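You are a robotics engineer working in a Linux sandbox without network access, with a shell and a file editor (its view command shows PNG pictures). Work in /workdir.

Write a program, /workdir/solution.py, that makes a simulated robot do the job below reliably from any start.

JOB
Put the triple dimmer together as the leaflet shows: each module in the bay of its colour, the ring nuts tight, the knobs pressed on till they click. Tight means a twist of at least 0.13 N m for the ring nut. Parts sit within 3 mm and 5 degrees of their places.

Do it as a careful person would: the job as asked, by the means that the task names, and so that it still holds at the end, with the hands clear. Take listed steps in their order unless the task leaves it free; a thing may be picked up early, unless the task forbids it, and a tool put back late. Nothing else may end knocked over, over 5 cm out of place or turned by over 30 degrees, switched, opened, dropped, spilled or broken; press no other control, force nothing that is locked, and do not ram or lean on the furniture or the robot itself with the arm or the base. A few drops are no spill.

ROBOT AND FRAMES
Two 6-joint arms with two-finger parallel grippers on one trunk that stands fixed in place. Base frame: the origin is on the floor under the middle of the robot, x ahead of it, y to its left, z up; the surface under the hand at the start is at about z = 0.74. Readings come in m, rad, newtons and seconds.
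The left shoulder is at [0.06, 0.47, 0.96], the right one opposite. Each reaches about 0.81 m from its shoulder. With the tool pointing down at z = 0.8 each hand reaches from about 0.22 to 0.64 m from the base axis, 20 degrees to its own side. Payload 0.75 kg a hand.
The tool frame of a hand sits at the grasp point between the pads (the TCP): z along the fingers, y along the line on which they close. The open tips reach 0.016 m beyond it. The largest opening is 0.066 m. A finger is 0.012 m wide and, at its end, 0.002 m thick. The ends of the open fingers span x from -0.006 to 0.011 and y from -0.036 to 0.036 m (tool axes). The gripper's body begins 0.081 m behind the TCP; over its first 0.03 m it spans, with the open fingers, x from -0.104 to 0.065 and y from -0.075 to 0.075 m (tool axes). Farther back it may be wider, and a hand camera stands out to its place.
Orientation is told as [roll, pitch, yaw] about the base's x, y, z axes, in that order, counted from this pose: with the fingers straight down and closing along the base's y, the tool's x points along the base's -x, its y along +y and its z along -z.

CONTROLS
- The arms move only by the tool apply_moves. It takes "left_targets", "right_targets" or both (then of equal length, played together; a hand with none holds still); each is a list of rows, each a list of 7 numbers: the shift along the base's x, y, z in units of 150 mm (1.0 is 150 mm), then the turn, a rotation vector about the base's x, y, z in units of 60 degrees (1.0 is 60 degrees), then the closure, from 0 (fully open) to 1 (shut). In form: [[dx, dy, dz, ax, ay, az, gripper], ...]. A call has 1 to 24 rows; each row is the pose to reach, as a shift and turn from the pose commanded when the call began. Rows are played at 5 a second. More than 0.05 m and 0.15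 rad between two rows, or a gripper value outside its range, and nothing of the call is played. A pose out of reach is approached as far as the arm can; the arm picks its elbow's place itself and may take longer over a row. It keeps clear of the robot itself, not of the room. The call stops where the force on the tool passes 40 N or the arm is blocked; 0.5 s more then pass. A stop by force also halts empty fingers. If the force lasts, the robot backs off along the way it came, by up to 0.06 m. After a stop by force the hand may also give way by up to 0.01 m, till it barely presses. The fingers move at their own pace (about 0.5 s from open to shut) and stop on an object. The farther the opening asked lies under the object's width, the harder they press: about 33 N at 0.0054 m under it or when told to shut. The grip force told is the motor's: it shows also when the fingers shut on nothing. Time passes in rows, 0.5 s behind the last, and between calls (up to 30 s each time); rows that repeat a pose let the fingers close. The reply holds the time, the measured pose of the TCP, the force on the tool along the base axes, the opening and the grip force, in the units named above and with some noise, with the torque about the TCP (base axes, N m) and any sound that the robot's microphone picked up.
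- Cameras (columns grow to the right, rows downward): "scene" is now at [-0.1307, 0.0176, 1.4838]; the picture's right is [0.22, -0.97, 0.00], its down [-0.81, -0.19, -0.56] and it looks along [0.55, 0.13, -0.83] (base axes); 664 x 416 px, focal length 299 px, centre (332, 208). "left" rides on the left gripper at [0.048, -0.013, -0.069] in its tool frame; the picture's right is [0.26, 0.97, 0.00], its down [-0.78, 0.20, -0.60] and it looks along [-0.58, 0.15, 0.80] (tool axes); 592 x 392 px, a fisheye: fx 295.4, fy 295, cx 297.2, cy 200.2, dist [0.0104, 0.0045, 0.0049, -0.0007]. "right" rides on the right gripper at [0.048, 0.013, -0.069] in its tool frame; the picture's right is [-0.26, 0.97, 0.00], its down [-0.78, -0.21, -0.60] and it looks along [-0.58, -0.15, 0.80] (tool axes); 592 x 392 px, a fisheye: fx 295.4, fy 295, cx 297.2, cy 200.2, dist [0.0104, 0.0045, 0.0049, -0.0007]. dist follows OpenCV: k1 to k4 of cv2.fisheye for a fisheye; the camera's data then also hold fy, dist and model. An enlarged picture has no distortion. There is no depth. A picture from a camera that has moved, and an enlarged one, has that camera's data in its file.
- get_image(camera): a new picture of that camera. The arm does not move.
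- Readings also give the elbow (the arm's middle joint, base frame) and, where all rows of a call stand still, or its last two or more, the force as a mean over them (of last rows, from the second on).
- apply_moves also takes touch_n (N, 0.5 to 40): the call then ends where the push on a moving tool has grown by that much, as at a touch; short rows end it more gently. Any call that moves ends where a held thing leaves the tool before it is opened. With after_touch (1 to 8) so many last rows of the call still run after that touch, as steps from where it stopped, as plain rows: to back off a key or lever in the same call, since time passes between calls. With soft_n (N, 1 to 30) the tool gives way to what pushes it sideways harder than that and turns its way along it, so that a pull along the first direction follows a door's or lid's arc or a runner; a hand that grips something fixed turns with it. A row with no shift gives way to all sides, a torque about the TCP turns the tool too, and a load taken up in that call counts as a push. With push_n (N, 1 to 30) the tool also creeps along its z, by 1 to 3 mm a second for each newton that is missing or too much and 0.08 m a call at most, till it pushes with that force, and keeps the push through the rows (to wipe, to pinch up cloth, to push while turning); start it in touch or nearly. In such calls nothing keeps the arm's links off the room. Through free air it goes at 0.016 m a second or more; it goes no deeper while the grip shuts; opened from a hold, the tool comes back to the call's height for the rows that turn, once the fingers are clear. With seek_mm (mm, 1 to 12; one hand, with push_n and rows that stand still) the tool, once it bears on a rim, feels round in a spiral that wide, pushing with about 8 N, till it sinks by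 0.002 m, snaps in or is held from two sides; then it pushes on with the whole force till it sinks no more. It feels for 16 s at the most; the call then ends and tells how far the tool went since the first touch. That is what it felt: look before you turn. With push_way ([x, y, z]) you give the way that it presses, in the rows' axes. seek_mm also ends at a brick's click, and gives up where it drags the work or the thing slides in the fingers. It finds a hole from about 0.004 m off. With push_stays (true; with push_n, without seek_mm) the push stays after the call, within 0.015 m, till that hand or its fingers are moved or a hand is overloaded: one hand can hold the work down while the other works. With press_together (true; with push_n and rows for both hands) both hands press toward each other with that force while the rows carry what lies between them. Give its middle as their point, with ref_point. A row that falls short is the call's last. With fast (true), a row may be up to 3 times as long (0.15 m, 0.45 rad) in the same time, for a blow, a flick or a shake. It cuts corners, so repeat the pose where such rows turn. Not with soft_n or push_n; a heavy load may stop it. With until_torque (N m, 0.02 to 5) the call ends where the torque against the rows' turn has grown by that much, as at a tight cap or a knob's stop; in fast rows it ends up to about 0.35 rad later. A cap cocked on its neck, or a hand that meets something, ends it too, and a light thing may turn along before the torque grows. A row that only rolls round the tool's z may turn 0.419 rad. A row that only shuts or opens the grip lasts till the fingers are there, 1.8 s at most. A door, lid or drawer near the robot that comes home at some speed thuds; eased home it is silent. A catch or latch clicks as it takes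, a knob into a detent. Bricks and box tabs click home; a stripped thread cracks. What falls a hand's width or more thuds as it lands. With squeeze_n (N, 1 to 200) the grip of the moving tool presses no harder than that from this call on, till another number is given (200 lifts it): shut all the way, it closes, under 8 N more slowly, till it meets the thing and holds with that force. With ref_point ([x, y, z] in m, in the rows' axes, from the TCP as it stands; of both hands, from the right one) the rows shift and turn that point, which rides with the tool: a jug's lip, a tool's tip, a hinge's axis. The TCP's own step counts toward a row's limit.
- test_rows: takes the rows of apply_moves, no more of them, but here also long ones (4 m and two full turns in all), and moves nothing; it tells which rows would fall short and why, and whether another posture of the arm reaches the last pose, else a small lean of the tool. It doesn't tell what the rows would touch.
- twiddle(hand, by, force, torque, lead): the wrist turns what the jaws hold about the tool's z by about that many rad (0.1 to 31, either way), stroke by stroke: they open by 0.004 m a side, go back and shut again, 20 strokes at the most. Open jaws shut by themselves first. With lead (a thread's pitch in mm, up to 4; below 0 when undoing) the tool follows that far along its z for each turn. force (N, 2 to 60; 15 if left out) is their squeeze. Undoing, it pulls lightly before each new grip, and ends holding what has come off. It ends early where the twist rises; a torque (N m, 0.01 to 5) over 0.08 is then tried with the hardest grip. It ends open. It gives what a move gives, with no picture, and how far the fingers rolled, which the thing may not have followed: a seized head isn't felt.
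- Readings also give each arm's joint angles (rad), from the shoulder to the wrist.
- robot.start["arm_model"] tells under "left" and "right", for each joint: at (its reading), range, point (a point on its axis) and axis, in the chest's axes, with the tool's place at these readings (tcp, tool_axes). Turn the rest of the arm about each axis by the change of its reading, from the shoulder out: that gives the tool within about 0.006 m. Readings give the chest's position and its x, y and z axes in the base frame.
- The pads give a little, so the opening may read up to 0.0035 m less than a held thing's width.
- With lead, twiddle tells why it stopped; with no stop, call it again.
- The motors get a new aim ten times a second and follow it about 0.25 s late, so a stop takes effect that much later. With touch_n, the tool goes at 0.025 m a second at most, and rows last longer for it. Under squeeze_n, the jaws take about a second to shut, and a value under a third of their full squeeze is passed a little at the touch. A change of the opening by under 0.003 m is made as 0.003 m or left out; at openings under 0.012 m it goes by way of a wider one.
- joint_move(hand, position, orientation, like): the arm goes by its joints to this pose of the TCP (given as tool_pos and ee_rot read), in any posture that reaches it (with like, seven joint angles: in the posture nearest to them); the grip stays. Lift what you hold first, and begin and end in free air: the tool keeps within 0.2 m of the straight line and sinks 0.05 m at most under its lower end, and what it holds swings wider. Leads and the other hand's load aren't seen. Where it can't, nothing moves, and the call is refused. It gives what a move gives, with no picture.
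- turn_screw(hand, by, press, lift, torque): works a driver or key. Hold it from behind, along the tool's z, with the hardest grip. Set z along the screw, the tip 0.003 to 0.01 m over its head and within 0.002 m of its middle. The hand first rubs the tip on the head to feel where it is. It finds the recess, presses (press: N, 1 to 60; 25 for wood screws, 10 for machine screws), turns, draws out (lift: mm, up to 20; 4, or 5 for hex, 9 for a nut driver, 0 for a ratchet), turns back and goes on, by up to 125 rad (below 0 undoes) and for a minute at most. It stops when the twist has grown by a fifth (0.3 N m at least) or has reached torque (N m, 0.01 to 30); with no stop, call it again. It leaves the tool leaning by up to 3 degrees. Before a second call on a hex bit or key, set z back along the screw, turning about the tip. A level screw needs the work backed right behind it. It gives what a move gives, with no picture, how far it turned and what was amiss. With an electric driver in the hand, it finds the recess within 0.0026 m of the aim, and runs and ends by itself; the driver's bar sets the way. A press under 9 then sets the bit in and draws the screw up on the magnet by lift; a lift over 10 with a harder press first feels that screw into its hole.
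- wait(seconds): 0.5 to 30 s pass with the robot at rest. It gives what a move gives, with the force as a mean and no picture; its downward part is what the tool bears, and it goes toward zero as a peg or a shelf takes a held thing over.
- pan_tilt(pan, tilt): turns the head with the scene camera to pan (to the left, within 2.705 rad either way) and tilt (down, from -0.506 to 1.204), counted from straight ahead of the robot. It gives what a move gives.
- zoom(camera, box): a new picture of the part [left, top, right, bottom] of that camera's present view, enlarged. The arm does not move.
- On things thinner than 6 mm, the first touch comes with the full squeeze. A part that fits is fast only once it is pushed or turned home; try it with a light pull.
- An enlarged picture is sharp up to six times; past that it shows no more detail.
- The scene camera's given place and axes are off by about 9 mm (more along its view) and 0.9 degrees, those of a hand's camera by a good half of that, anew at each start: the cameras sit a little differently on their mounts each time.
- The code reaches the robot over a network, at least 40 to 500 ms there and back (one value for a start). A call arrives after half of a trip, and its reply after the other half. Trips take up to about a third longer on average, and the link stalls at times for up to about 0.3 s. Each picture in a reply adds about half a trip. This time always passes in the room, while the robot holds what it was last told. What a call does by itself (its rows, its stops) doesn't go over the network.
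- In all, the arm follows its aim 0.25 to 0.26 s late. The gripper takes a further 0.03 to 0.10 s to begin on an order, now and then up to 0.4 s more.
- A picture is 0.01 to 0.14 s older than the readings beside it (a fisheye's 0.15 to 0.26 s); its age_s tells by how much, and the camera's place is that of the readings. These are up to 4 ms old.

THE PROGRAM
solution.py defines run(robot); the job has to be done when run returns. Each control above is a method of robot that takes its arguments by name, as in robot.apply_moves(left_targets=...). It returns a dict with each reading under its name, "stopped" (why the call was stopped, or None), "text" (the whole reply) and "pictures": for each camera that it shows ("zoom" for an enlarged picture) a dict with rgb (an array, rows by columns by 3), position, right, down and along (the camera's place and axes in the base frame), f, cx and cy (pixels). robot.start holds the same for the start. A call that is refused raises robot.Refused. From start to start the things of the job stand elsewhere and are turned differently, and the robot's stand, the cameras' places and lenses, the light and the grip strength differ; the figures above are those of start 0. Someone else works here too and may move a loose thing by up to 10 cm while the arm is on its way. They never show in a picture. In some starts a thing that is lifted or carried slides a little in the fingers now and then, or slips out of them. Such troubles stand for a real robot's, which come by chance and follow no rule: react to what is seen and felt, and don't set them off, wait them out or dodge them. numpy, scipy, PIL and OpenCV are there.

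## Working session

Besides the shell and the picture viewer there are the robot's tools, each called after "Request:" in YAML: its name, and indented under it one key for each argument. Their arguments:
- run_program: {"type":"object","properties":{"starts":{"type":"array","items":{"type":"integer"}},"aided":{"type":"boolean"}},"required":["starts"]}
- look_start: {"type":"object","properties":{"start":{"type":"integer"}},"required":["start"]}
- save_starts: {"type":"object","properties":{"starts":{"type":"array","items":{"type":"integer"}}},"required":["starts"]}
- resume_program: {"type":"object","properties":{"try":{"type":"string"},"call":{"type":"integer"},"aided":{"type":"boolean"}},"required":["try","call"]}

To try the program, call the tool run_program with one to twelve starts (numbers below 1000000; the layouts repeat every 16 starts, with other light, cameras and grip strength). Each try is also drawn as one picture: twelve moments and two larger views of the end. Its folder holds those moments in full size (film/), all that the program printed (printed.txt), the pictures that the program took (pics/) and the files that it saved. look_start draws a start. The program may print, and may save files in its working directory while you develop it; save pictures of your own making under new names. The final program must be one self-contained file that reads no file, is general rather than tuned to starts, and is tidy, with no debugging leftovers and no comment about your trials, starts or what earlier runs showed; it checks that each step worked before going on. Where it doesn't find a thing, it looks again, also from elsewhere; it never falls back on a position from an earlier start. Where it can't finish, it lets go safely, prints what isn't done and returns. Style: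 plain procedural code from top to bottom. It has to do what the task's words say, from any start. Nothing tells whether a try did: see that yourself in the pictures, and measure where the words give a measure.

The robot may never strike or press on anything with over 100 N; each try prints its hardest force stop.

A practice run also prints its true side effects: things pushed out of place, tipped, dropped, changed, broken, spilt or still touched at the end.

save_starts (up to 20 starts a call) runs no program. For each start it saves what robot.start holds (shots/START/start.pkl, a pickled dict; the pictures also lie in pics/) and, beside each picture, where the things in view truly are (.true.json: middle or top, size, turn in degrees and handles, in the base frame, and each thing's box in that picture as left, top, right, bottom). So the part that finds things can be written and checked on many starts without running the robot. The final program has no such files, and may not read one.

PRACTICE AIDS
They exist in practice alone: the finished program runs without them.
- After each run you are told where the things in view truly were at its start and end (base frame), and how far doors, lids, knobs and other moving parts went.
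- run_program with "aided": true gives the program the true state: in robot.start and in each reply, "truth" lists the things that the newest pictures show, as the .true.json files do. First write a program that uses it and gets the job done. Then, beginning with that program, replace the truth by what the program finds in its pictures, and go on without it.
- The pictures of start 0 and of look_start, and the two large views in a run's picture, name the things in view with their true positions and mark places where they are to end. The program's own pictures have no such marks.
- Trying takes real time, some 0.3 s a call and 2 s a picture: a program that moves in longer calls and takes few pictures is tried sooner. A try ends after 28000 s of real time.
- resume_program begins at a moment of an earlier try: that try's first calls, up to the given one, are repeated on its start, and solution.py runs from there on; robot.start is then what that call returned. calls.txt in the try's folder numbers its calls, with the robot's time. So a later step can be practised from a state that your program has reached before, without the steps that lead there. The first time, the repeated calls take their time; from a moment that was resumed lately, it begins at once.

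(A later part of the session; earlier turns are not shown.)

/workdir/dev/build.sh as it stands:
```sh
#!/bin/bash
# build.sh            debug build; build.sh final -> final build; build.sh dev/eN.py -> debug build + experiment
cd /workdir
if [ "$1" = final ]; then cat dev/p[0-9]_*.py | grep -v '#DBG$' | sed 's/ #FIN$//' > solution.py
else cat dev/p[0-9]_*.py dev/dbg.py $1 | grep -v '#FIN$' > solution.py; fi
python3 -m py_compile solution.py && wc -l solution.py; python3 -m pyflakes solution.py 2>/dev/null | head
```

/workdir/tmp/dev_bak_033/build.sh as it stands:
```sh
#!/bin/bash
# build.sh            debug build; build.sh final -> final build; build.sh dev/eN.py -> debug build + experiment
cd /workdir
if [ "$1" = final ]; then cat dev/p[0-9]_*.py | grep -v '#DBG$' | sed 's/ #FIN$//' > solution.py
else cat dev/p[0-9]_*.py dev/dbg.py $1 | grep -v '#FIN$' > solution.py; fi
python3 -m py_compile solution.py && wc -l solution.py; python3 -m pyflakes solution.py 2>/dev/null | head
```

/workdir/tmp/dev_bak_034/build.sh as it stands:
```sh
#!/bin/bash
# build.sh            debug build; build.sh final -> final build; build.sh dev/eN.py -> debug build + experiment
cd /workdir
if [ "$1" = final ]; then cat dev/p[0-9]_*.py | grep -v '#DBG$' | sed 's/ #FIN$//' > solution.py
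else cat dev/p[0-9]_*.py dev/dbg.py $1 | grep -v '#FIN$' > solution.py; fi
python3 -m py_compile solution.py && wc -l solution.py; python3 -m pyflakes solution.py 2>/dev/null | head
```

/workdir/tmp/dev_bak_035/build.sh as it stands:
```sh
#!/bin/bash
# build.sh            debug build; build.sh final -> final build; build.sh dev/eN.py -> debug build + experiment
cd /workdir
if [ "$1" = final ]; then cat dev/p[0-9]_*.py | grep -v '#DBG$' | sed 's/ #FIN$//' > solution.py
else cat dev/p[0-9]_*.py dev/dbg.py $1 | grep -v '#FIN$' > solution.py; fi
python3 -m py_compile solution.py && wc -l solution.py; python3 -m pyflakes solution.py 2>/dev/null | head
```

Request:
run_program:
  starts: [2002,2001,2010]
  aided: true

```text
start 2002: the program ran to its end; ended at 464 s after 221 calls; force stops 0; side effects: none; picture: runs/036_start2002/film.png
truly, at the start (base frame, m): blue dimmer module middle [0.613, 0.254, 0.778], turned 82.0 degrees; red dimmer module middle [0.506, 0.247, 0.778], turned -152.0 degrees; green dimmer module middle [0.574, 0.071, 0.778], turned -50.0 degrees; insulating shield middle [0.445, -0.205, 0.762], turned -90.0 degrees; brass face plate middle [0.545, -0.205, 0.762], turned -90.0 degrees; ring nut middle [0.377, 0.352, 0.75], turned -178.0 degrees; ring nut middle [0.543, -0.022, 0.756], turned 52.0 degrees; ring nut middle [0.452, 0.184, 0.756], turned 114.0 degrees; brass knob middle [0.398, 0.164, 0.764], turned 135.0 degrees; brass knob middle [0.5, 0.368, 0.754], turned -6.0 degrees; brass knob middle [0.341, 0.23, 0.764], turned 29.0 degrees; dimmer housing middle [0.48, 0.02, 0.767], turned -90.0 degrees; dimmer board middle [0.49, 0.02, 0.75], turned -90.0 degrees; grey t-shirt middle [0.453, 0.548, 0.781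], its own corners (two of the hem, then the upper outer ends) [[0.584, 0.547, 0.743], [0.437, 0.524, 0.742], [0.55, 0.652, 0.741], [0.538, 0.481, 0.741]], the middle of its top edge [0.323, 0.573, 0.747], 13% lying open
truly, at the end (base frame, m): blue dimmer module middle [0.48, 0.07, 0.782], turned 90.0 degrees; red dimmer module middle [0.479, 0.02, 0.782], turned -90.0 degrees; green dimmer module middle [0.479, -0.03, 0.782], turned -90.0 degrees; insulating shield middle [0.48, 0.021, 0.783], turned -90.0 degrees; brass face plate middle [0.48, 0.02, 0.786], turned -90.0 degrees; ring nut middle [0.377, 0.352, 0.75], turned -178.0 degrees; ring nut middle [0.543, -0.022, 0.756], turned 52.0 degrees; ring nut middle [0.452, 0.184, 0.756], turned 114.0 degrees; brass knob middle [0.398, 0.164, 0.764], turned 135.0 degrees; brass knob middle [0.5, 0.368, 0.754], turned -6.0 degrees; brass knob middle [0.341, 0.23, 0.764], turned 29.0 degrees; grey t-shirt middle [0.453, 0.548, 0.781], its own corners (two of the hem, then the upper outer ends) [[0.584, 0.547, 0.743], [0.437, 0.524, 0.742], [0.55, 0.652, 0.741], [0.538, 0.481, 0.741]], the middle of its top edge [0.323, 0.573, 0.747], 13% lying open
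The dimmer is put together.

start 2001: the program ran to its end; ended at 474 s after 252 calls; force stops 0; side effects: none; picture: runs/036_start2001/film.png
truly, at the start (base frame, m): blue dimmer module middle [0.611, 0.279, 0.773], turned -81.0 degrees; red dimmer module middle [0.391, 0.254, 0.778], turned -110.0 degrees; green dimmer module middle [0.569, 0.101, 0.778], turned -131.0 degrees; insulating shield middle [0.395, -0.205, 0.762], turned -90.0 degrees; brass face plate middle [0.495, -0.205, 0.762], turned -90.0 degrees; ring nut middle [0.575, 0.321, 0.756], turned -84.0 degrees; ring nut middle [0.373, 0.153, 0.756], turned -103.0 degrees; ring nut middle [0.563, 0.16, 0.756], turned 124.0 degrees; brass knob middle [0.445, 0.178, 0.764], turned -85.0 degrees; brass knob middle [0.584, 0.017, 0.764], turned 4.0 degrees; brass knob middle [0.306, -0.11, 0.764], turned 168.0 degrees; dimmer housing middle [0.43, 0.02, 0.767], turned -90.0 degrees; dimmer board middle [0.44, 0.02, 0.75], turned -90.0 degrees; grey t-shirt middle [0.402, 0.548, 0.781], its own corners (two of the hem, then the upper outer ends) [[0.534, 0.547, 0.743], [0.387, 0.524, 0.742], [0.499, 0.653, 0.741], [0.487, 0.482, 0.741]], the middle of its top edge [0.273, 0.573, 0.747], 13% lying open; leaflet middle [0.736, 0.03, 0.873], turned -90.0 degrees
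truly, at the end (base frame, m): blue dimmer module middle [0.43, 0.07, 0.782], turned -90.0 degrees; red dimmer module middle [0.43, 0.02, 0.782], turned -90.0 degrees; green dimmer module middle [0.43, -0.03, 0.782], turned -90.0 degrees; insulating shield middle [0.43, 0.021, 0.783], turned 90.0 degrees; brass face plate middle [0.429, 0.02, 0.786], turned -90.0 degrees; ring nut middle [0.575, 0.321, 0.756], turned -84.0 degrees; ring nut middle [0.373, 0.153, 0.756], turned -103.0 degrees; ring nut middle [0.563, 0.16, 0.756], turned 124.0 degrees; brass knob middle [0.445, 0.178, 0.764], turned -85.0 degrees; brass knob middle [0.584, 0.017, 0.764], turned 4.0 degrees; brass knob middle [0.306, -0.11, 0.764], turned 168.0 degrees; grey t-shirt middle [0.402, 0.548, 0.781], its own corners (two of the hem, then the upper outer ends) [[0.534, 0.547, 0.743], [0.387, 0.524, 0.742], [0.499, 0.653, 0.741], [0.487, 0.482, 0.741]], the middle of its top edge [0.273, 0.573, 0.747], 13% lying open
The dimmer is put together.

start 2010: the program ran to its end; ended at 545 s after 261 calls; force stops 0; side effects: none; picture: runs/036_start2010/film.png
truly, at the start (base frame, m): blue dimmer module middle [0.497, -0.082, 0.778], turned 41.0 degrees; red dimmer module middle [0.473, 0.116, 0.778], turned 178.0 degrees; green dimmer module middle [0.302, 0.177, 0.778], turned -5.0 degrees; insulating shield middle [0.395, -0.255, 0.762], turned -90.0 degrees; brass face plate middle [0.495, -0.255, 0.762], turned -90.0 degrees; ring nut middle [0.487, 0.297, 0.75], turned 117.0 degrees; ring nut middle [0.436, 0.232, 0.756], turned -107.0 degrees; ring nut middle [0.368, 0.207, 0.756], turned -79.0 degrees; brass knob middle [0.61, 0.032, 0.754], turned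 94.0 degrees; brass knob middle [0.548, 0.086, 0.764], turned -26.0 degrees; brass knob middle [0.384, 0.13, 0.764], turned -134.0 degrees; dimmer housing middle [0.43, -0.03, 0.767], turned -90.0 degrees; dimmer board middle [0.44, -0.03, 0.75], turned -90.0 degrees
truly, at the end (base frame, m): blue dimmer module middle [0.43, 0.021, 0.782], turned 90.0 degrees; red dimmer module middle [0.43, -0.029, 0.782], turned 90.0 degrees; green dimmer module middle [0.431, -0.079, 0.782], turned 90.0 degrees; insulating shield middle [0.431, -0.028, 0.783], turned -89.0 degrees; brass face plate middle [0.431, -0.028, 0.786], turned -90.0 degrees; ring nut middle [0.487, 0.297, 0.75], turned 117.0 degrees; ring nut middle [0.436, 0.232, 0.756], turned -107.0 degrees; ring nut middle [0.368, 0.207, 0.756], turned -79.0 degrees; brass knob middle [0.61, 0.032, 0.754], turned 94.0 degrees; brass knob middle [0.548, 0.086, 0.764], turned -26.0 degrees; brass knob middle [0.384, 0.13, 0.764], turned -134.0 degrees; grey t-shirt middle [0.402, 0.498, 0.781], its own corners (two of the hem, then the upper outer ends) [[0.534, 0.497, 0.743], [0.387, 0.474, 0.742], [0.499, 0.603, 0.741], [0.487, 0.432, 0.741]], the middle of its top edge [0.273, 0.523, 0.747], 13% lying open
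The dimmer is put together.
```

```bash
cd /workdir; python3 - <<'E'
import re
for s in (2000,2001,2002,2003,2005,2006,2009,2010):
    L=[l.split() for l in open(f'/workdir/runs/035_start{s}/calls.txt')]
    idx=[i for i,l in enumerate(L) if l[3]=='get_image'][2:]
    for i in idx:
        print(s,L[i][0],' '.join((L[k][3][0] if L[k][3]!='apply_moves' else '%.1f'%(float(L[k][1])-float(L[k-1][1]))) for k in range(i-17,i+1)))
E
grep -h "down\|before\|gripped\|held?\|PLAN [sf]" runs/036_start2010/log.txt | sed -n '/PLAN shield/,$p' | cut -c1-200 | head -34
```

```text
2000 180 5.1 z 7.6 4.4 4.3 4.2 z 2.0 1.6 1.4 1.3 w 2.0 j 1.6 1.7 5.2 g
2000 909 4.5 z 2.1 1.5 1.4 1.4 2.1 3.9 3.7 j 5.4 z 4.7 4.3 z 6.3 4.1 g
2001 130 5.2 z z 1.8 1.1 1.4 1.2 1.2 0.9 1.2 2.0 z 4.8 z 5.1 z 9.8 g
2001 187 4.4 z 4.4 z 1.9 4.6 z 2.0 1.4 1.4 1.2 w 2.3 j 1.6 2.0 4.4 g
2001 258 1.0 1.0 1.0 1.1 2.0 z 4.3 3.6 j 4.6 z 4.8 z 6.7 4.8 z 4.8 g
2001 821 z 4.8 4.8 z 1.7 1.4 1.2 1.2 w 1.8 z 2.0 1.6 j 1.2 2.0 4.4 g
2002 197 z 2.2 4.7 z 2.2 1.5 1.4 1.3 w 2.0 z 3.0 1.4 j 1.3 2.2 4.5 g
2002 223 z 4.6 4.1 z 2.0 4.8 z 2.2 1.6 1.6 1.5 1.5 1.6 1.5 1.4 2.1 5.6 g
2002 251 4.2 z 2.4 4.5 4.3 z 2.2 1.6 1.3 1.4 1.7 1.6 1.5 1.4 2.1 3.3 3.4 g
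2002 275 z 9.2 z 4.5 4.1 z 5.4 4.5 4.3 1.7 1.7 1.1 1.4 3.4 3.3 2.2 5.3 g
2002 678 3.8 1.3 1.3 w 1.5 1.6 2.1 j z 5.1 z 5.0 z 14.7 5.1 z 5.2 g
2003 171 4.2 z 2.1 1.4 1.3 1.2 w 2.2 z 5.4 4.3 1.7 j 1.2 2.1 3.7 3.6 g
2005 199 z 2.0 4.7 z 2.2 1.4 1.3 1.2 w 1.5 z 2.5 1.6 j 1.3 2.1 4.5 g
2006 140 z 7.7 4.2 4.2 4.0 z 1.8 1.4 1.2 1.2 w 1.8 j 1.2 2.0 4.2 4.0 g
2009 639 7.8 4.3 4.4 z 1.7 1.4 1.1 1.2 w 1.8 z 2.6 1.5 j 1.1 2.0 4.3 g
2009 892 1.2 1.3 1.4 1.3 1.6 1.3 2.0 z 5.0 j 4.2 4.2 z 4.4 4.2 z 7.2 g
2010 173 4.6 z 4.7 z 2.6 4.8 z 2.3 1.5 1.5 1.3 w 2.2 j 1.4 2.1 4.7 g
  391 PLAN shield right final w58 lean 5>5 cost 1.1 to [0, 0, 29] tilt 0
  400     down 22 [ 0.  -0.1 -0.3] 
  402     down 8 [-0.2 -0.4  0.6] 
  403     down -0.0 [-0.1 -0.3 -0.3] 
  403     before #52 w 66.0 tip z [6.7 5.8 7.  6.2] [('shield', [-35.0, -225.0, 10.0], -90.0, 0), (' plate', [65.0, -225.0, 10.0], -90.0, 0)]
  406     gripped #53 w 57.4 tip z [6.7 5.8 7.  6.1] [('shield', [-35.0, -225.0, 11.0], -90.0, 0), (' plate', [65.0, -225.0, 10.0], -90.0, 0)]
  409     held? #54 w 57.4 tip z [35.8 35.  36.1 35.2] [('shield', [-35.0, -225.0, 40.0], -90.0, 0), (' plate', [65.0, -225.0, 10.0], -90.0, 0)]
  414     held? #56 w 57.4 tip z [70.9 70.  71.  70. ] [('shield', [-1.0, 0.0, 75.0], -90.0, 0), (' plate', [65.0, -225.0, 10.0], -90.0, 0)]
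  417     down 37 [ 0.5  1.3 -0.1] 
  418     down 31 [ 0.2  0.2 -0.5] 
  420     down 22 [ 0.  -0.2 -0.3] 
  421     down 14 [-0.2 -0.4 -0. ] 
  422     down 8 [ 0.1 -0.4 -1.7] 
  423     down 2 [ 0.4 -0.1  1.3] 
  441 PLAN face plate right final w58 lean 5>5 cost 1.1 to [0, 0, 32] tilt 0
  451     down 22 [ 0.4 -0.1  0. ] 
  452     down 8 [-1.1 -0.1 -1.4] 
  454     down -0.0 [0.7 0.4 0.5] 
  454     before #62 w 66.0 tip z [8.  7.2 8.2 7.4] [('shield', [1.0, 1.0, 31.0], -89.0, 0), (' plate', [65.0, -225.0, 10.0], -90.0, 0)]
  457     gripped #63 w 57.8 tip z [8.2 7.3 8.3 7.4] [('shield', [1.0, 1.0, 31.0], -89.0, 0), (' plate', [66.0, -225.0, 11.0], -90.0, 0)]
  459     held? #64 w 57.8 tip z [34.3 33.4 34.9 34. ] [('shield', [1.0, 1.0, 31.0], -89.0, 0), (' plate', [65.0, -226.0, 37.0], -90.0, 1)]
  465     held? #66 w 0.0 tip z [101.  100.2 101.  100.2] [('shield', [1.0, 1.0, 31.0], -89.0, 0), (' plate', [64.0, -225.0, 10.0], -91.0, 0)]
  494 PLAN face plate right final w58 lean 5>5 cost 1.1 to [0, 0, 32] tilt 0
  507     down 22 [ 0.2 -0.4 -0.2] 
  509     down 8 [ 0.7 -0.4  0.3] 
  510     down -0.0 [-1.8 -0.5 -1.8] 
  512     down 16.0 [ 0.3  0.8 -0.7] 
  514     down -0.0 [-0.3 -0.8 -0.7] 
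  514     before #76 w 66.0 tip z [6.7 5.9 7.  6.1] [('shield', [1.0, 1.0, 31.0], -89.0, 0), (' plate', [64.0, -225.0, 10.0], -91.0, 0)]
  517     gripped #77 w 57.8 tip z [6.5 5.7 6.7 5.9] [('shield', [1.0, 1.0, 31.0], -89.0, 0), (' plate', [64.0, -225.0, 11.0], -91.0, 0)]
  519     held? #78 w 57.8 tip z [32.1 31.3 32.6 31.8] [('shield', [1.0, 1.0, 31.0], -89.0, 0), (' plate', [63.0, -226.0, 36.0], -91.0, 0)]
  524     held? #80 w 57.8 tip z [71.7 71.  72.1 71.4] [('shield', [1.0, 1.0, 31.0], -89.0, 0), (' plate', [-1.0, 0.0, 76.0], -90.0, 0)]
  527     down 37 [-0.5 -1.6 -3. ] 
  528     down 31 [-0.3 -1.2 -2.5] 
```

```bash
cd /workdir; dev/build.sh final; cmp solution.py tmp/solution_035.py && echo same
```

```text
1781 solution.py
same
```

Request:
run_program:
  starts: [2012,2013,2014,2015,3004,3005,3006,3007,3008,3014,3016,3010]

```text
start 2012: the program ran to its end; ended at 1923 s after 913 calls; force stops 0; side effects: none; picture: runs/037_start2012/film.png
truly, at the start (base frame, m): blue dimmer module middle [0.238, 0.209, 0.753], turned -18.0 degrees; red dimmer module middle [0.586, 0.238, 0.778], turned 156.0 degrees; green dimmer module middle [0.235, 0.278, 0.753], turned 86.0 degrees; insulating shield middle [0.395, -0.255, 0.762], turned -90.0 degrees; brass face plate middle [0.495, -0.255, 0.762], turned -90.0 degrees; ring nut middle [0.509, 0.071, 0.756], turned 180.0 degrees; ring nut middle [0.524, -0.052, 0.756], turned 159.0 degrees; ring nut middle [0.581, 0.299, 0.749], turned 25.0 degrees; brass knob middle [0.307, 0.098, 0.764], turned -51.0 degrees; brass knob middle [0.585, 0.167, 0.764], turned 88.0 degrees; brass knob middle [0.419, 0.202, 0.764], turned 83.0 degrees; dimmer housing middle [0.43, -0.03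, 0.767], turned -90.0 degrees; dimmer board middle [0.44, -0.03, 0.75], turned -90.0 degrees; leaflet middle [0.744, -0.057, 0.873], turned -97.0 degrees
truly, at the end (base frame, m): blue dimmer module middle [0.429, 0.021, 0.783], turned -90.0 degrees; red dimmer module middle [0.429, -0.029, 0.783], turned 89.0 degrees; green dimmer module middle [0.429, -0.079, 0.783], turned 89.0 degrees; insulating shield middle [0.429, -0.029, 0.783], turned 90.0 degrees; brass face plate middle [0.429, -0.029, 0.786], turned -90.0 degrees; ring nut middle [0.429, 0.021, 0.792], turned -167.0 degrees; ring nut middle [0.429, -0.079, 0.792], turned -81.0 degrees; brass knob middle [0.429, -0.029, 0.801], turned 12.0 degrees; brass knob middle [0.429, -0.079, 0.801], turned 75.0 degrees; brass knob middle [0.429, 0.021, 0.801], turned 8.0 degrees; grey t-shirt middle [0.403, 0.498, 0.781], its own corners (two of the hem, then the upper outer ends) [[0.534, 0.497, 0.743], [0.387, 0.474, 0.742], [0.5, 0.602, 0.741], [0.488, 0.431, 0.741]], the middle of its top edge [0.273, 0.523, 0.747], 13% lying open
The dimmer is put together.

start 2013: the program ran to its end; ended at 1751 s after 876 calls; force stops 0; side effects: none; picture: runs/037_start2013/film.png
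truly, at the start (base frame, m): blue dimmer module middle [0.532, 0.21, 0.778], turned 18.0 degrees; red dimmer module middle [0.537, 0.383, 0.753], turned 166.0 degrees; green dimmer module middle [0.464, 0.085, 0.778], turned 125.0 degrees; insulating shield middle [0.345, -0.205, 0.762], turned -90.0 degrees; brass face plate middle [0.445, -0.205, 0.762], turned -90.0 degrees; ring nut middle [0.482, 0.135, 0.756], turned -117.0 degrees; ring nut middle [0.538, 0.085, 0.756], turned -80.0 degrees; ring nut middle [0.548, 0.037, 0.75], turned 153.0 degrees; brass knob middle [0.327, 0.163, 0.764], turned 11.0 degrees; brass knob middle [0.389, 0.306, 0.764], turned -135.0 degrees; brass knob middle [0.448, -0.011, 0.764], turned 25.0 degrees; dimmer housing middle [0.38, 0.02, 0.767], turned -90.0 degrees; dimmer board middle [0.39, 0.02, 0.75], turned -90.0 degrees; leaflet middle [0.696, -0.086, 0.873], turned -96.0 degrees
truly, at the end (base frame, m): blue dimmer module middle [0.379, 0.071, 0.783], turned -90.0 degrees; red dimmer module middle [0.38, 0.021, 0.783], turned 89.0 degrees; green dimmer module middle [0.38, -0.029, 0.783], turned 89.0 degrees; insulating shield middle [0.379, 0.021, 0.783], turned 90.0 degrees; brass face plate middle [0.379, 0.021, 0.786], turned -90.0 degrees; ring nut middle [0.379, 0.071, 0.792], turned -72.0 degrees; ring nut middle [0.38, 0.021, 0.792], turned -27.0 degrees; ring nut middle [0.38, -0.029, 0.792], turned 26.0 degrees; brass knob middle [0.379, 0.071, 0.801], turned 28.0 degrees; brass knob middle [0.38, 0.021, 0.801], turned -165.0 degrees; brass knob middle [0.38, -0.029, 0.801], turned 73.0 degrees; grey t-shirt middle [0.352, 0.548, 0.781], its own corners (two of the hem, then the upper outer ends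) [[0.484, 0.547, 0.743], [0.337, 0.524, 0.742], [0.449, 0.653, 0.741], [0.437, 0.481, 0.741]], the middle of its top edge [0.223, 0.573, 0.747], 13% lying open
The dimmer is put together.

start 2014: the program ran to its end; ended at 1673 s after 872 calls; force stops 0; side effects: none; picture: runs/037_start2014/film.png
truly, at the start (base frame, m): blue dimmer module middle [0.54, -0.011, 0.778], turned -41.0 degrees; red dimmer module middle [0.534, 0.113, 0.778], turned 153.0 degrees; green dimmer module middle [0.554, 0.208, 0.778], turned -50.0 degrees; insulating shield middle [0.395, -0.255, 0.762], turned -90.0 degrees; brass face plate middle [0.495, -0.255, 0.762], turned -90.0 degrees; ring nut middle [0.486, 0.201, 0.756], turned -36.0 degrees; ring nut middle [0.586, 0.106, 0.756], turned 145.0 degrees; ring nut middle [0.537, 0.056, 0.756], turned 80.0 degrees; brass knob middle [0.475, 0.111, 0.764], turned -26.0 degrees; brass knob middle [0.414, 0.257, 0.764], turned 81.0 degrees; brass knob middle [0.308, 0.268, 0.764], turned -113.0 degrees; dimmer housing middle [0.43, -0.03, 0.767], turned -90.0 degrees; dimmer board middle [0.44, -0.03, 0.75], turned -90.0 degrees; grey t-shirt middle [0.403, 0.498, 0.781], its own corners (two of the hem, then the upper outer ends) [[0.534, 0.497, 0.743], [0.387, 0.474, 0.742], [0.5, 0.602, 0.741], [0.488, 0.431, 0.741]], the middle of its top edge [0.273, 0.523, 0.747], 13% lying open; leaflet middle [0.742, 0.02, 0.873], turned -96.0 degrees
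truly, at the end (base frame, m): blue dimmer module middle [0.429, 0.02, 0.783], turned -90.0 degrees; green dimmer module middle [0.429, -0.079, 0.783], turned -91.0 degrees; insulating shield middle [0.429, -0.029, 0.783], turned 90.0 degrees; brass face plate middle [0.429, -0.029, 0.786], turned -90.0 degrees; ring nut middle [0.429, 0.02, 0.792], turned 14.0 degrees; brass knob middle [0.429, 0.02, 0.801], turned 29.0 degrees; brass knob middle [0.429, -0.029, 0.801], turned -22.0 degrees; brass knob middle [0.429, -0.079, 0.801], turned 89.0 degrees; grey t-shirt middle [0.403, 0.498, 0.781], its own corners (two of the hem, then the upper outer ends) [[0.534, 0.497, 0.743], [0.387, 0.474, 0.742], [0.5, 0.602, 0.741], [0.488, 0.431, 0.741]], the middle of its top edge [0.273, 0.523, 0.747], 13% lying open
The dimmer is put together.

start 2015: the program ran to its end; ended at 2160 s after 957 calls; force stops 0; side effects: none; picture: runs/037_start2015/film.png
truly, at the start (base frame, m): blue dimmer module middle [0.449, 0.115, 0.778], turned -31.0 degrees; red dimmer module middle [0.562, 0.081, 0.778], turned -13.0 degrees; green dimmer module middle [0.29, 0.34, 0.753], turned -145.0 degrees; insulating shield middle [0.395, -0.255, 0.762], turned -90.0 degrees; brass face plate middle [0.495, -0.255, 0.762], turned -90.0 degrees; ring nut middle [0.443, 0.164, 0.756], turned -84.0 degrees; ring nut middle [0.574, 0.288, 0.756], turned 43.0 degrees; ring nut middle [0.294, 0.217, 0.756], turned -174.0 degrees; brass knob middle [0.36, 0.214, 0.764], turned -41.0 degrees; brass knob middle [0.568, 0.177, 0.764], turned -122.0 degrees; brass knob middle [0.509, 0.0, 0.764], turned -60.0 degrees; dimmer housing middle [0.43, -0.03, 0.767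], turned -90.0 degrees; dimmer board middle [0.44, -0.03, 0.75], turned -90.0 degrees; grey t-shirt middle [0.403, 0.498, 0.781], its own corners (two of the hem, then the upper outer ends) [[0.534, 0.497, 0.743], [0.387, 0.474, 0.742], [0.5, 0.602, 0.741], [0.488, 0.431, 0.741]], the middle of its top edge [0.273, 0.523, 0.747], 13% lying open
truly, at the end (base frame, m): blue dimmer module middle [0.429, 0.02, 0.783], turned -90.0 degrees; red dimmer module middle [0.429, -0.029, 0.783], turned -91.0 degrees; green dimmer module middle [0.429, -0.079, 0.783], turned -90.0 degrees; insulating shield middle [0.429, -0.029, 0.783], turned 90.0 degrees; brass face plate middle [0.429, -0.029, 0.786], turned -89.0 degrees; ring nut middle [0.429, 0.02, 0.792], turned -23.0 degrees; ring nut middle [0.429, -0.079, 0.792], turned -18.0 degrees; ring nut middle [0.429, -0.029, 0.792], turned -16.0 degrees; brass knob middle [0.429, 0.02, 0.801], turned -147.0 degrees; brass knob middle [0.429, -0.029, 0.801], turned -151.0 degrees; brass knob middle [0.429, -0.079, 0.801], turned -74.0 degrees; grey t-shirt middle [0.403, 0.498, 0.781], its own corners (two of the hem, then the upper outer ends) [[0.534, 0.497, 0.743], [0.387, 0.474, 0.742], [0.5, 0.602, 0.741], [0.488, 0.431, 0.741]], the middle of its top edge [0.273, 0.523, 0.747], 13% lying open
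The dimmer is put together.

start 3004: the program ran to its end; ended at 2070 s after 923 calls; force stops 0; side effects: none; picture: runs/037_start3004/film.png
truly, at the start (base frame, m): blue dimmer module middle [0.238, 0.209, 0.753], turned -18.0 degrees; red dimmer module middle [0.586, 0.238, 0.778], turned 156.0 degrees; green dimmer module middle [0.235, 0.278, 0.753], turned 86.0 degrees; insulating shield middle [0.395, -0.255, 0.762], turned -90.0 degrees; brass face plate middle [0.495, -0.255, 0.762], turned -90.0 degrees; ring nut middle [0.509, 0.071, 0.756], turned 180.0 degrees; ring nut middle [0.524, -0.052, 0.756], turned 159.0 degrees; ring nut middle [0.581, 0.299, 0.749], turned 25.0 degrees; brass knob middle [0.307, 0.098, 0.764], turned -51.0 degrees; brass knob middle [0.585, 0.167, 0.764], turned 88.0 degrees; brass knob middle [0.419, 0.202, 0.764], turned 83.0 degrees; dimmer housing middle [0.43, -0.03, 0.767], turned -90.0 degrees; dimmer board middle [0.44, -0.03, 0.75], turned -90.0 degrees; grey t-shirt middle [0.403, 0.498, 0.781], its own corners (two of the hem, then the upper outer ends) [[0.534, 0.497, 0.743], [0.387, 0.474, 0.742], [0.5, 0.602, 0.741], [0.488, 0.431, 0.741]], the middle of its top edge [0.273, 0.523, 0.747], 13% lying open
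truly, at the end (base frame, m): blue dimmer module middle [0.429, 0.021, 0.783], turned 90.0 degrees; red dimmer module middle [0.43, -0.029, 0.783], turned 90.0 degrees; green dimmer module middle [0.429, -0.079, 0.783], turned 90.0 degrees; insulating shield middle [0.429, -0.03, 0.783], turned 89.0 degrees; brass face plate middle [0.429, -0.03, 0.786], turned -90.0 degrees; ring nut middle [0.43, -0.029, 0.792], turned -129.0 degrees; ring nut middle [0.429, -0.079, 0.792], turned -93.0 degrees; brass knob middle [0.43, -0.029, 0.801], turned 13.0 degrees; brass knob middle [0.429, -0.079, 0.801], turned 75.0 degrees; brass knob middle [0.429, 0.021, 0.801], turned 68.0 degrees; grey t-shirt middle [0.403, 0.498, 0.781], its own corners (two of the hem, then the upper outer ends) [[0.534, 0.497, 0.743], [0.387, 0.474, 0.742], [0.5, 0.602, 0.741], [0.488, 0.431, 0.741]], the middle of its top edge [0.273, 0.523, 0.747], 13% lying open
The dimmer is put together.

start 3005: the program ran to its end; ended at 1809 s after 858 calls; force stops 0; side effects: none; picture: runs/037_start3005/film.png
truly, at the start (base frame, m): blue dimmer module middle [0.532, 0.21, 0.778], turned 18.0 degrees; red dimmer module middle [0.537, 0.383, 0.753], turned 166.0 degrees; green dimmer module middle [0.464, 0.085, 0.778], turned 124.0 degrees; insulating shield middle [0.345, -0.205, 0.762], turned -90.0 degrees; brass face plate middle [0.445, -0.205, 0.762], turned -90.0 degrees; ring nut middle [0.482, 0.135, 0.756], turned -117.0 degrees; ring nut middle [0.538, 0.085, 0.756], turned -80.0 degrees; brass knob middle [0.327, 0.163, 0.764], turned 11.0 degrees; brass knob middle [0.389, 0.306, 0.764], turned -135.0 degrees; brass knob middle [0.448, -0.011,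 0.764], turned 25.0 degrees; dimmer housing middle [0.38, 0.02, 0.767], turned -90.0 degrees; dimmer board middle [0.39, 0.02, 0.75], turned -90.0 degrees; grey t-shirt middle [0.353, 0.548, 0.781], its own corners (two of the hem, then the upper outer ends) [[0.484, 0.547, 0.743], [0.337, 0.524, 0.742], [0.45, 0.652, 0.741], [0.438, 0.481, 0.741]], the middle of its top edge [0.223, 0.573, 0.747], 13% lying open; leaflet middle [0.696, -0.086, 0.873], turned -96.0 degrees
truly, at the end (base frame, m): blue dimmer module middle [0.38, 0.07, 0.783], turned -90.0 degrees; red dimmer module middle [0.38, 0.02, 0.783], turned 90.0 degrees; green dimmer module middle [0.38, -0.03, 0.783], turned 90.0 degrees; insulating shield middle [0.379, 0.02, 0.783], turned 90.0 degrees; brass face plate middle [0.38, 0.02, 0.786], turned -89.0 degrees; ring nut middle [0.38, 0.07, 0.792], turned -68.0 degrees; brass knob middle [0.38, 0.07, 0.801], turned 29.0 degrees; brass knob middle [0.38, 0.02, 0.801], turned -163.0 degrees; brass knob middle [0.38, -0.03, 0.801], turned 74.0 degrees; grey t-shirt middle [0.353, 0.548, 0.781], its own corners (two of the hem, then the upper outer ends) [[0.484, 0.547, 0.743], [0.337, 0.524, 0.742], [0.45, 0.652, 0.741], [0.438, 0.481, 0.741]], the middle of its top edge [0.223, 0.573, 0.747], 13% lying open
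The dimmer is put together.

start 3006: the program ran to its end; ended at 1613 s after 797 calls; force stops 0; side effects: none; picture: runs/037_start3006/film.png
truly, at the start (base frame, m): blue dimmer module middle [0.54, -0.011, 0.778], turned -41.0 degrees; red dimmer module middle [0.534, 0.113, 0.778], turned 153.0 degrees; green dimmer module middle [0.554, 0.208, 0.778], turned -50.0 degrees; insulating shield middle [0.395, -0.255, 0.762], turned -90.0 degrees; brass face plate middle [0.495, -0.255, 0.762], turned -90.0 degrees; ring nut middle [0.486, 0.201, 0.756], turned -36.0 degrees; ring nut middle [0.586, 0.106, 0.756], turned 145.0 degrees; ring nut middle [0.537, 0.056, 0.756], turned 80.0 degrees; brass knob middle [0.475, 0.111, 0.764], turned -26.0 degrees; brass knob middle [0.414, 0.257, 0.764], turned 81.0 degrees; brass knob middle [0.308, 0.268, 0.764], turned -113.0 degrees; dimmer housing middle [0.43, -0.03, 0.767], turned -90.0 degrees; grey t-shirt middle [0.402, 0.498, 0.781], its own corners (two of the hem, then the upper outer ends) [[0.534, 0.497, 0.743], [0.387, 0.474, 0.742], [0.499, 0.603, 0.741], [0.487, 0.432, 0.741]], the middle of its top edge [0.273, 0.523, 0.747], 13% lying open; dimmer board middle [0.44, -0.03, 0.75], turned -90.0 degrees
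truly, at the end (base frame, m): red dimmer module middle [0.429, -0.029, 0.783], turned 90.0 degrees; green dimmer module middle [0.429, -0.079, 0.783], turned -90.0 degrees; insulating shield middle [0.429, -0.029, 0.783], turned 90.0 degrees; brass face plate middle [0.429, -0.029, 0.786], turned -90.0 degrees; ring nut middle [0.429, 0.021, 0.792], turned 12.0 degrees; ring nut middle [0.429, -0.079, 0.792], turned 151.0 degrees; brass knob middle [0.429, 0.021, 0.801], turned 18.0 degrees; brass knob middle [0.429, -0.029, 0.801], turned -24.0 degrees; brass knob middle [0.429, -0.079, 0.801], turned 87.0 degrees; grey t-shirt middle [0.402, 0.498, 0.781], its own corners (two of the hem, then the upper outer ends) [[0.534, 0.497, 0.743], [0.387, 0.474, 0.742], [0.499, 0.603, 0.741], [0.487, 0.432, 0.741]], the middle of its top edge [0.273, 0.523, 0.747], 13% lying open
The dimmer is put together.

start 3007: the program ran to its end; ended at 2310 s after 949 calls; force stops 0; side effects: none; picture: runs/037_start3007/film.png
truly, at the start (base frame, m): blue dimmer module middle [0.449, 0.115, 0.778], turned -31.0 degrees; red dimmer module middle [0.562, 0.081, 0.778], turned -13.0 degrees; green dimmer module middle [0.29, 0.34, 0.753], turned -145.0 degrees; insulating shield middle [0.395, -0.255, 0.762], turned -90.0 degrees; brass face plate middle [0.495, -0.255, 0.762], turned -90.0 degrees; ring nut middle [0.443, 0.164, 0.756], turned -84.0 degrees; ring nut middle [0.574, 0.288, 0.756], turned 43.0 degrees; ring nut middle [0.294, 0.217, 0.756], turned -174.0 degrees; brass knob middle [0.36, 0.214, 0.764], turned -41.0 degrees; brass knob middle [0.568, 0.177, 0.764], turned -122.0 degrees; brass knob middle [0.509, 0.0, 0.764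], turned -60.0 degrees; dimmer housing middle [0.43, -0.03, 0.767], turned -90.0 degrees; dimmer board middle [0.44, -0.03, 0.75], turned -90.0 degrees; grey t-shirt middle [0.403, 0.498, 0.781], its own corners (two of the hem, then the upper outer ends) [[0.534, 0.497, 0.743], [0.387, 0.474, 0.742], [0.5, 0.602, 0.741], [0.488, 0.431, 0.741]], the middle of its top edge [0.273, 0.523, 0.747], 13% lying open; leaflet middle [0.747, -0.028, 0.873], turned -88.0 degrees
truly, at the end (base frame, m): blue dimmer module middle [0.429, 0.021, 0.783], turned -90.0 degrees; red dimmer module middle [0.43, -0.029, 0.783], turned -91.0 degrees; green dimmer module middle [0.43, -0.079, 0.783], turned 90.0 degrees; insulating shield middle [0.429, -0.029, 0.783], turned 90.0 degrees; brass face plate middle [0.43, -0.029, 0.786], turned -90.0 degrees; ring nut middle [0.429, 0.021, 0.792], turned -19.0 degrees; ring nut middle [0.43, -0.079, 0.792], turned -26.0 degrees; ring nut middle [0.43, -0.029, 0.792], turned -8.0 degrees; brass knob middle [0.43, -0.029, 0.801], turned -134.0 degrees; brass knob middle [0.43, -0.079, 0.801], turned -153.0 degrees; brass knob middle [0.429, 0.021, 0.801], turned -61.0 degrees; grey t-shirt middle [0.403, 0.498, 0.781], its own corners (two of the hem, then the upper outer ends) [[0.534, 0.497, 0.743], [0.387, 0.474, 0.742], [0.5, 0.602, 0.741], [0.488, 0.431, 0.741]], the middle of its top edge [0.273, 0.523, 0.747], 13% lying open
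The dimmer is put together.

start 3008: the program ran to its end; ended at 1781 s after 896 calls; force stops 0; side effects: none; picture: runs/037_start3008/film.png
truly, at the start (base frame, m): blue dimmer module middle [0.246, 0.187, 0.753], turned 3.0 degrees; red dimmer module middle [0.543, 0.08, 0.778], turned -127.0 degrees; green dimmer module middle [0.498, 0.312, 0.773], turned -27.0 degrees; insulating shield middle [0.395, -0.255, 0.762], turned -90.0 degrees; brass face plate middle [0.495, -0.255, 0.762], turned -90.0 degrees; ring nut middle [0.551, -0.001, 0.756], turned -134.0 degrees; ring nut middle [0.445, 0.132, 0.756], turned -15.0 degrees; ring nut middle [0.575, 0.283, 0.756], turned -86.0 degrees; brass knob middle [0.497, 0.163, 0.764], turned -170.0 degrees; brass knob middle [0.622, 0.22, 0.754], turned -90.0 degrees; brass knob middle [0.369, 0.254, 0.764], turned -150.0 degrees; grey t-shirt middle [0.403, 0.498, 0.781], its own corners (two of the hem, then the upper outer ends) [[0.534, 0.497, 0.743], [0.387, 0.474, 0.742], [0.5, 0.602, 0.741], [0.488, 0.431, 0.741]], the middle of its top edge [0.273, 0.523, 0.747], 13% lying open; dimmer housing middle [0.43, -0.03, 0.767], turned -90.0 degrees; dimmer board middle [0.44, -0.03, 0.75], turned -90.0 degrees; leaflet middle [0.732, -0.145, 0.873], turned -92.0 degrees
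truly, at the end (base frame, m): red dimmer module middle [0.429, -0.031, 0.783], turned -90.0 degrees; green dimmer module middle [0.429, -0.081, 0.783], turned -91.0 degrees; insulating shield middle [0.429, -0.031, 0.783], turned 90.0 degrees; brass face plate middle [0.429, -0.031, 0.786], turned -90.0 degrees; ring nut middle [0.429, -0.031, 0.792], turned -178.0 degrees; ring nut middle [0.429, 0.019, 0.792], turned -28.0 degrees; ring nut middle [0.429, -0.081, 0.792], turned -152.0 degrees; brass knob middle [0.429, 0.019, 0.801], turned 161.0 degrees; brass knob middle [0.429, -0.081, 0.801], turned -163.0 degrees; brass knob middle [0.429, -0.031, 0.801], turned 91.0 degrees; grey t-shirt middle [0.403, 0.498, 0.781], its own corners (two of the hem, then the upper outer ends) [[0.534, 0.497, 0.743], [0.387, 0.474, 0.742], [0.5, 0.602, 0.741], [0.488, 0.431, 0.741]], the middle of its top edge [0.273, 0.523, 0.747], 13% lying open
The dimmer is put together.

start 3014: the program ran to its end; ended at 2214 s after 1138 calls; force stops 0; side effects: none; picture: runs/037_start3014/film.png
truly, at the start (base frame, m): blue dimmer module middle [0.644, 0.201, 0.778], turned 178.0 degrees; red dimmer module middle [0.676, 0.064, 0.778], turned -174.0 degrees; green dimmer module middle [0.581, 0.389, 0.753], turned 2.0 degrees; insulating shield middle [0.495, -0.205, 0.762], turned -90.0 degrees; brass face plate middle [0.595, -0.205, 0.762], turned -90.0 degrees; ring nut middle [0.58, 0.19, 0.756], turned 157.0 degrees; ring nut middle [0.512, 0.2, 0.756], turned 172.0 degrees; ring nut middle [0.589, 0.139, 0.756], turned 102.0 degrees; brass knob middle [0.362, 0.236, 0.754], turned -86.0 degrees; brass knob middle [0.581, 0.266, 0.764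], turned 4.0 degrees; brass knob middle [0.512, 0.159, 0.764], turned 175.0 degrees; dimmer housing middle [0.53, 0.02, 0.767], turned -90.0 degrees; dimmer board middle [0.54, 0.02, 0.75], turned -90.0 degrees; grey t-shirt middle [0.502, 0.548, 0.781], its own corners (two of the hem, then the upper outer ends) [[0.634, 0.547, 0.743], [0.487, 0.524, 0.742], [0.599, 0.653, 0.741], [0.587, 0.482, 0.741]], the middle of its top edge [0.373, 0.573, 0.747], 13% lying open
truly, at the end (base frame, m): blue dimmer module middle [0.53, 0.07, 0.783], turned 90.0 degrees; red dimmer module middle [0.53, 0.02, 0.783], turned -90.0 degrees; green dimmer module middle [0.531, -0.029, 0.783], turned 90.0 degrees; insulating shield middle [0.53, 0.02, 0.783], turned -89.0 degrees; brass face plate middle [0.53, 0.02, 0.786], turned -89.0 degrees; ring nut middle [0.531, -0.029, 0.792], turned 62.0 degrees; ring nut middle [0.53, 0.07, 0.792], turned -101.0 degrees; ring nut middle [0.53, 0.02, 0.792], turned 116.0 degrees; brass knob middle [0.531, -0.029, 0.801], turned 21.0 degrees; brass knob middle [0.53, 0.02, 0.801], turned -70.0 degrees; brass knob middle [0.53, 0.07, 0.801], turned -149.0 degrees; grey t-shirt middle [0.502, 0.548, 0.781], its own corners (two of the hem, then the upper outer ends) [[0.634, 0.547, 0.743], [0.487, 0.524, 0.742], [0.599, 0.653, 0.741], [0.587, 0.482, 0.741]], the middle of its top edge [0.373, 0.573, 0.747], 13% lying open
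The dimmer is put together.

start 3016: the program ran to its end; ended at 2148 s after 1110 calls; force stops 0; side effects: none; picture: runs/037_start3016/film.png
truly, at the start (base frame, m): blue dimmer module middle [0.655, 0.156, 0.778], turned 100.0 degrees; red dimmer module middle [0.447, 0.231, 0.778], turned -76.0 degrees; green dimmer module middle [0.572, 0.276, 0.778], turned 178.0 degrees; insulating shield middle [0.495, -0.255, 0.762], turned -90.0 degrees; brass face plate middle [0.595, -0.255, 0.762], turned -90.0 degrees; ring nut middle [0.416, 0.186, 0.756], turned 73.0 degrees; ring nut middle [0.616, 0.301, 0.744], turned -20.0 degrees; ring nut middle [0.626, -0.125, 0.756], turned 73.0 degrees; brass knob middle [0.518, 0.254, 0.764], turned -65.0 degrees; brass knob middle [0.504, 0.19, 0.764], turned 69.0 degrees; brass knob middle [0.433, 0.139, 0.764], turned -69.0 degrees; dimmer housing middle [0.53, -0.03, 0.767], turned -90.0 degrees; dimmer board middle [0.54, -0.03, 0.75], turned -90.0 degrees; grey t-shirt middle [0.502, 0.498, 0.781], its own corners (two of the hem, then the upper outer ends) [[0.634, 0.497, 0.743], [0.487, 0.474, 0.742], [0.599, 0.603, 0.741], [0.587, 0.432, 0.741]], the middle of its top edge [0.373, 0.523, 0.747], 13% lying open
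truly, at the end (base frame, m): blue dimmer module middle [0.529, 0.02, 0.783], turned 90.0 degrees; red dimmer module middle [0.529, -0.03, 0.783], turned 89.0 degrees; green dimmer module middle [0.529, -0.08, 0.783], turned 90.0 degrees; insulating shield middle [0.528, -0.03, 0.783], turned -90.0 degrees; brass face plate middle [0.529, -0.03, 0.786], turned -90.0 degrees; ring nut middle [0.529, 0.02, 0.792], turned 155.0 degrees; ring nut middle [0.529, -0.03, 0.792], turned 32.0 degrees; brass knob middle [0.529, -0.03, 0.801], turned -162.0 degrees; brass knob middle [0.529, 0.02, 0.801], turned 116.0 degrees; brass knob middle [0.529, -0.08, 0.801], turned -63.0 degrees; grey t-shirt middle [0.502, 0.498, 0.781], its own corners (two of the hem, then the upper outer ends) [[0.634, 0.497, 0.743], [0.487, 0.474, 0.742], [0.599, 0.603, 0.741], [0.587, 0.432, 0.741]], the middle of its top edge [0.373, 0.523, 0.747], 13% lying open; primer spray can middle [0.055, 0.738, 0.987], turned -16.0 degrees
The dimmer is put together.

start 3010: the program ran to its end; ended at 2060 s after 964 calls; force stops 0; side effects: none; picture: runs/037_start3010/film.png
truly, at the start (base frame, m): blue dimmer module middle [0.613, 0.254, 0.778], turned 82.0 degrees; red dimmer module middle [0.506, 0.247, 0.778], turned -152.0 degrees; green dimmer module middle [0.574, 0.071, 0.778], turned -50.0 degrees; insulating shield middle [0.445, -0.205, 0.762], turned -90.0 degrees; brass face plate middle [0.545, -0.205, 0.762], turned -90.0 degrees; ring nut middle [0.377, 0.352, 0.75], turned -178.0 degrees; ring nut middle [0.543, -0.022, 0.756], turned 52.0 degrees; ring nut middle [0.452, 0.184, 0.756], turned 114.0 degrees; brass knob middle [0.398, 0.164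, 0.764], turned 135.0 degrees; brass knob middle [0.5, 0.368, 0.754], turned -6.0 degrees; brass knob middle [0.341, 0.23, 0.764], turned 29.0 degrees; dimmer housing middle [0.48, 0.02, 0.767], turned -90.0 degrees; dimmer board middle [0.49, 0.02, 0.75], turned -90.0 degrees
truly, at the end (base frame, m): blue dimmer module middle [0.479, 0.071, 0.783], turned 89.0 degrees; red dimmer module middle [0.479, 0.021, 0.783], turned -91.0 degrees; green dimmer module middle [0.479, -0.029, 0.783], turned -90.0 degrees; insulating shield middle [0.479, 0.021, 0.783], turned -90.0 degrees; brass face plate middle [0.479, 0.021, 0.786], turned -90.0 degrees; ring nut middle [0.479, -0.029, 0.792], turned -172.0 degrees; ring nut middle [0.479, 0.071, 0.792], turned 121.0 degrees; brass knob middle [0.479, 0.071, 0.801], turned 135.0 degrees; brass knob middle [0.479, 0.021, 0.801], turned -133.0 degrees; brass knob middle [0.479, -0.029, 0.801], turned 105.0 degrees; grey t-shirt middle [0.453, 0.548, 0.781], its own corners (two of the hem, then the upper outer ends) [[0.584, 0.547, 0.743], [0.437, 0.524, 0.742], [0.55, 0.652, 0.741], [0.538, 0.481, 0.741]], the middle of its top edge [0.323, 0.573, 0.747], 13% lying open; primer spray can middle [0.005, 0.788, 0.987], turned -16.0 degrees
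The dimmer is put together.
```

```bash
cd /workdir; cat > tmp/nuts.py <<'E'
import glob,os,cv2,numpy as np
ims=[]
for s in (2002,2003,2008,2012,2014,3004,3005,3006,3016,3010):
    d=glob.glob('/workdir/runs/03[57]_start%d'%s)[0]
    fs=sorted((f for f in os.listdir(d+'/pics') if f.endswith('png')),key=lambda f:int(f.split('_')[0]))
    n=np.array([int(f.split('_')[0]) for f in fs]); g=np.diff(n)
    for i in sorted(np.argsort(-g)[:3]):
        im=cv2.resize(cv2.imread(d+'/pics/'+fs[i+1]),(200,200),interpolation=cv2.INTER_AREA)
        cv2.putText(im,'%d %d'%(s,n[i+1]),(3,14),0,.5,(0,255,255),1,cv2.LINE_AA); ims.append(im)
cv2.imwrite('/workdir/tmp/m.png',np.vstack([np.hstack(ims[i:i+6]) for i in range(0,len(ims),6)]))
E
python3 tmp/nuts.py; python3 - <<'E'
import glob
for d in sorted(glob.glob('/workdir/runs/037_*')):
    L=[l.split() for l in open(d+'/calls.txt')]
    idx=[i for i,l in enumerate(L) if l[3]=='get_image'][2:]
    for i in idx:
        print(d[-4:],L[i][0],' '.join((L[k][3][0] if L[k][3]!='apply_moves' else '%.1f'%(float(L[k][1])-float(L[k-1][1]))) for k in range(i-15,i+1)))
E
cat runs/037_*/printed.txt | sort | uniq -c; cmp solution.py tmp/solution_035.py && cmp solution.py runs/037_start3010/solution.py && echo same
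```

```text
2015 273 4.5 z 2.3 1.7 1.4 1.4 w 1.6 z 4.8 1.9 j 1.4 2.2 4.7 g
2015 295 9.1 4.2 z 4.8 z 3.7 4.3 4.2 1.9 1.6 1.3 1.4 4.0 1.9 4.9 g
3004 486 1.6 1.6 2.2 j z 3.6 3.5 j 4.4 4.4 z 5.6 z 9.2 4.4 g
3005 823 1.3 1.1 1.5 1.5 1.5 1.7 1.5 2.1 z 4.9 z 5.0 z 6.8 3.7 g
3007 91 1.6 w 1.8 z 5.9 z z 6.1 z z 2.5 1.8 1.7 2.4 4.7 g
3007 257 z 2.5 1.8 1.5 2.1 w 2.2 z 5.0 3.0 2.0 j 1.6 2.4 4.9 g
3007 281 4.4 z 4.9 4.4 z 4.6 4.7 4.6 2.0 1.9 1.5 1.6 4.9 2.4 5.1 g
3010 197 4.7 z 2.1 1.4 1.3 1.3 w 1.9 z 3.5 1.3 j 1.3 2.0 4.5 g
3016 280 1.0 1.0 1.0 1.3 1.6 z 4.9 z 4.8 z 5.5 4.4 z 3.5 3.1 g
     12 The dimmer is put together.
same
```

View /workdir/tmp/m.png

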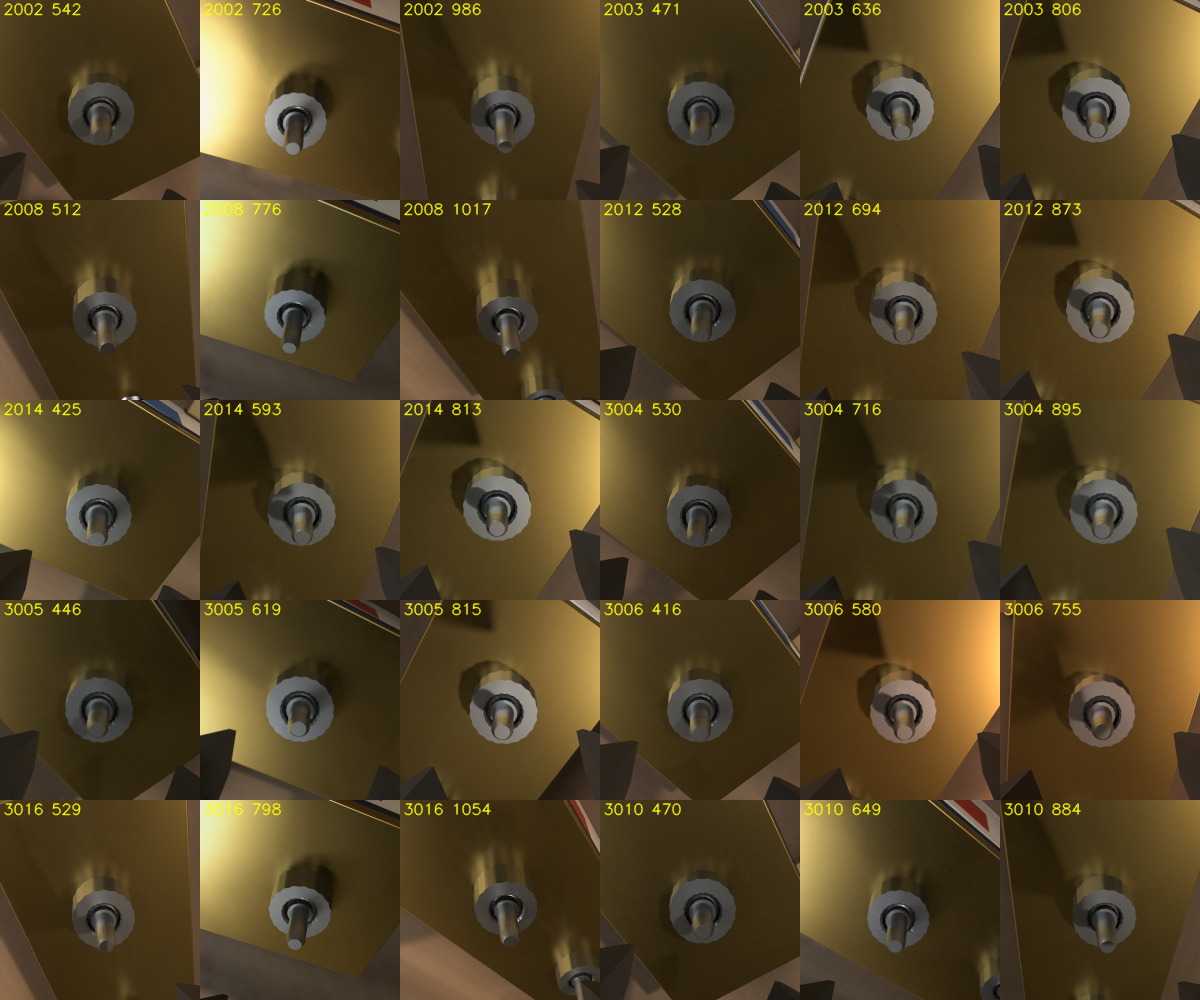

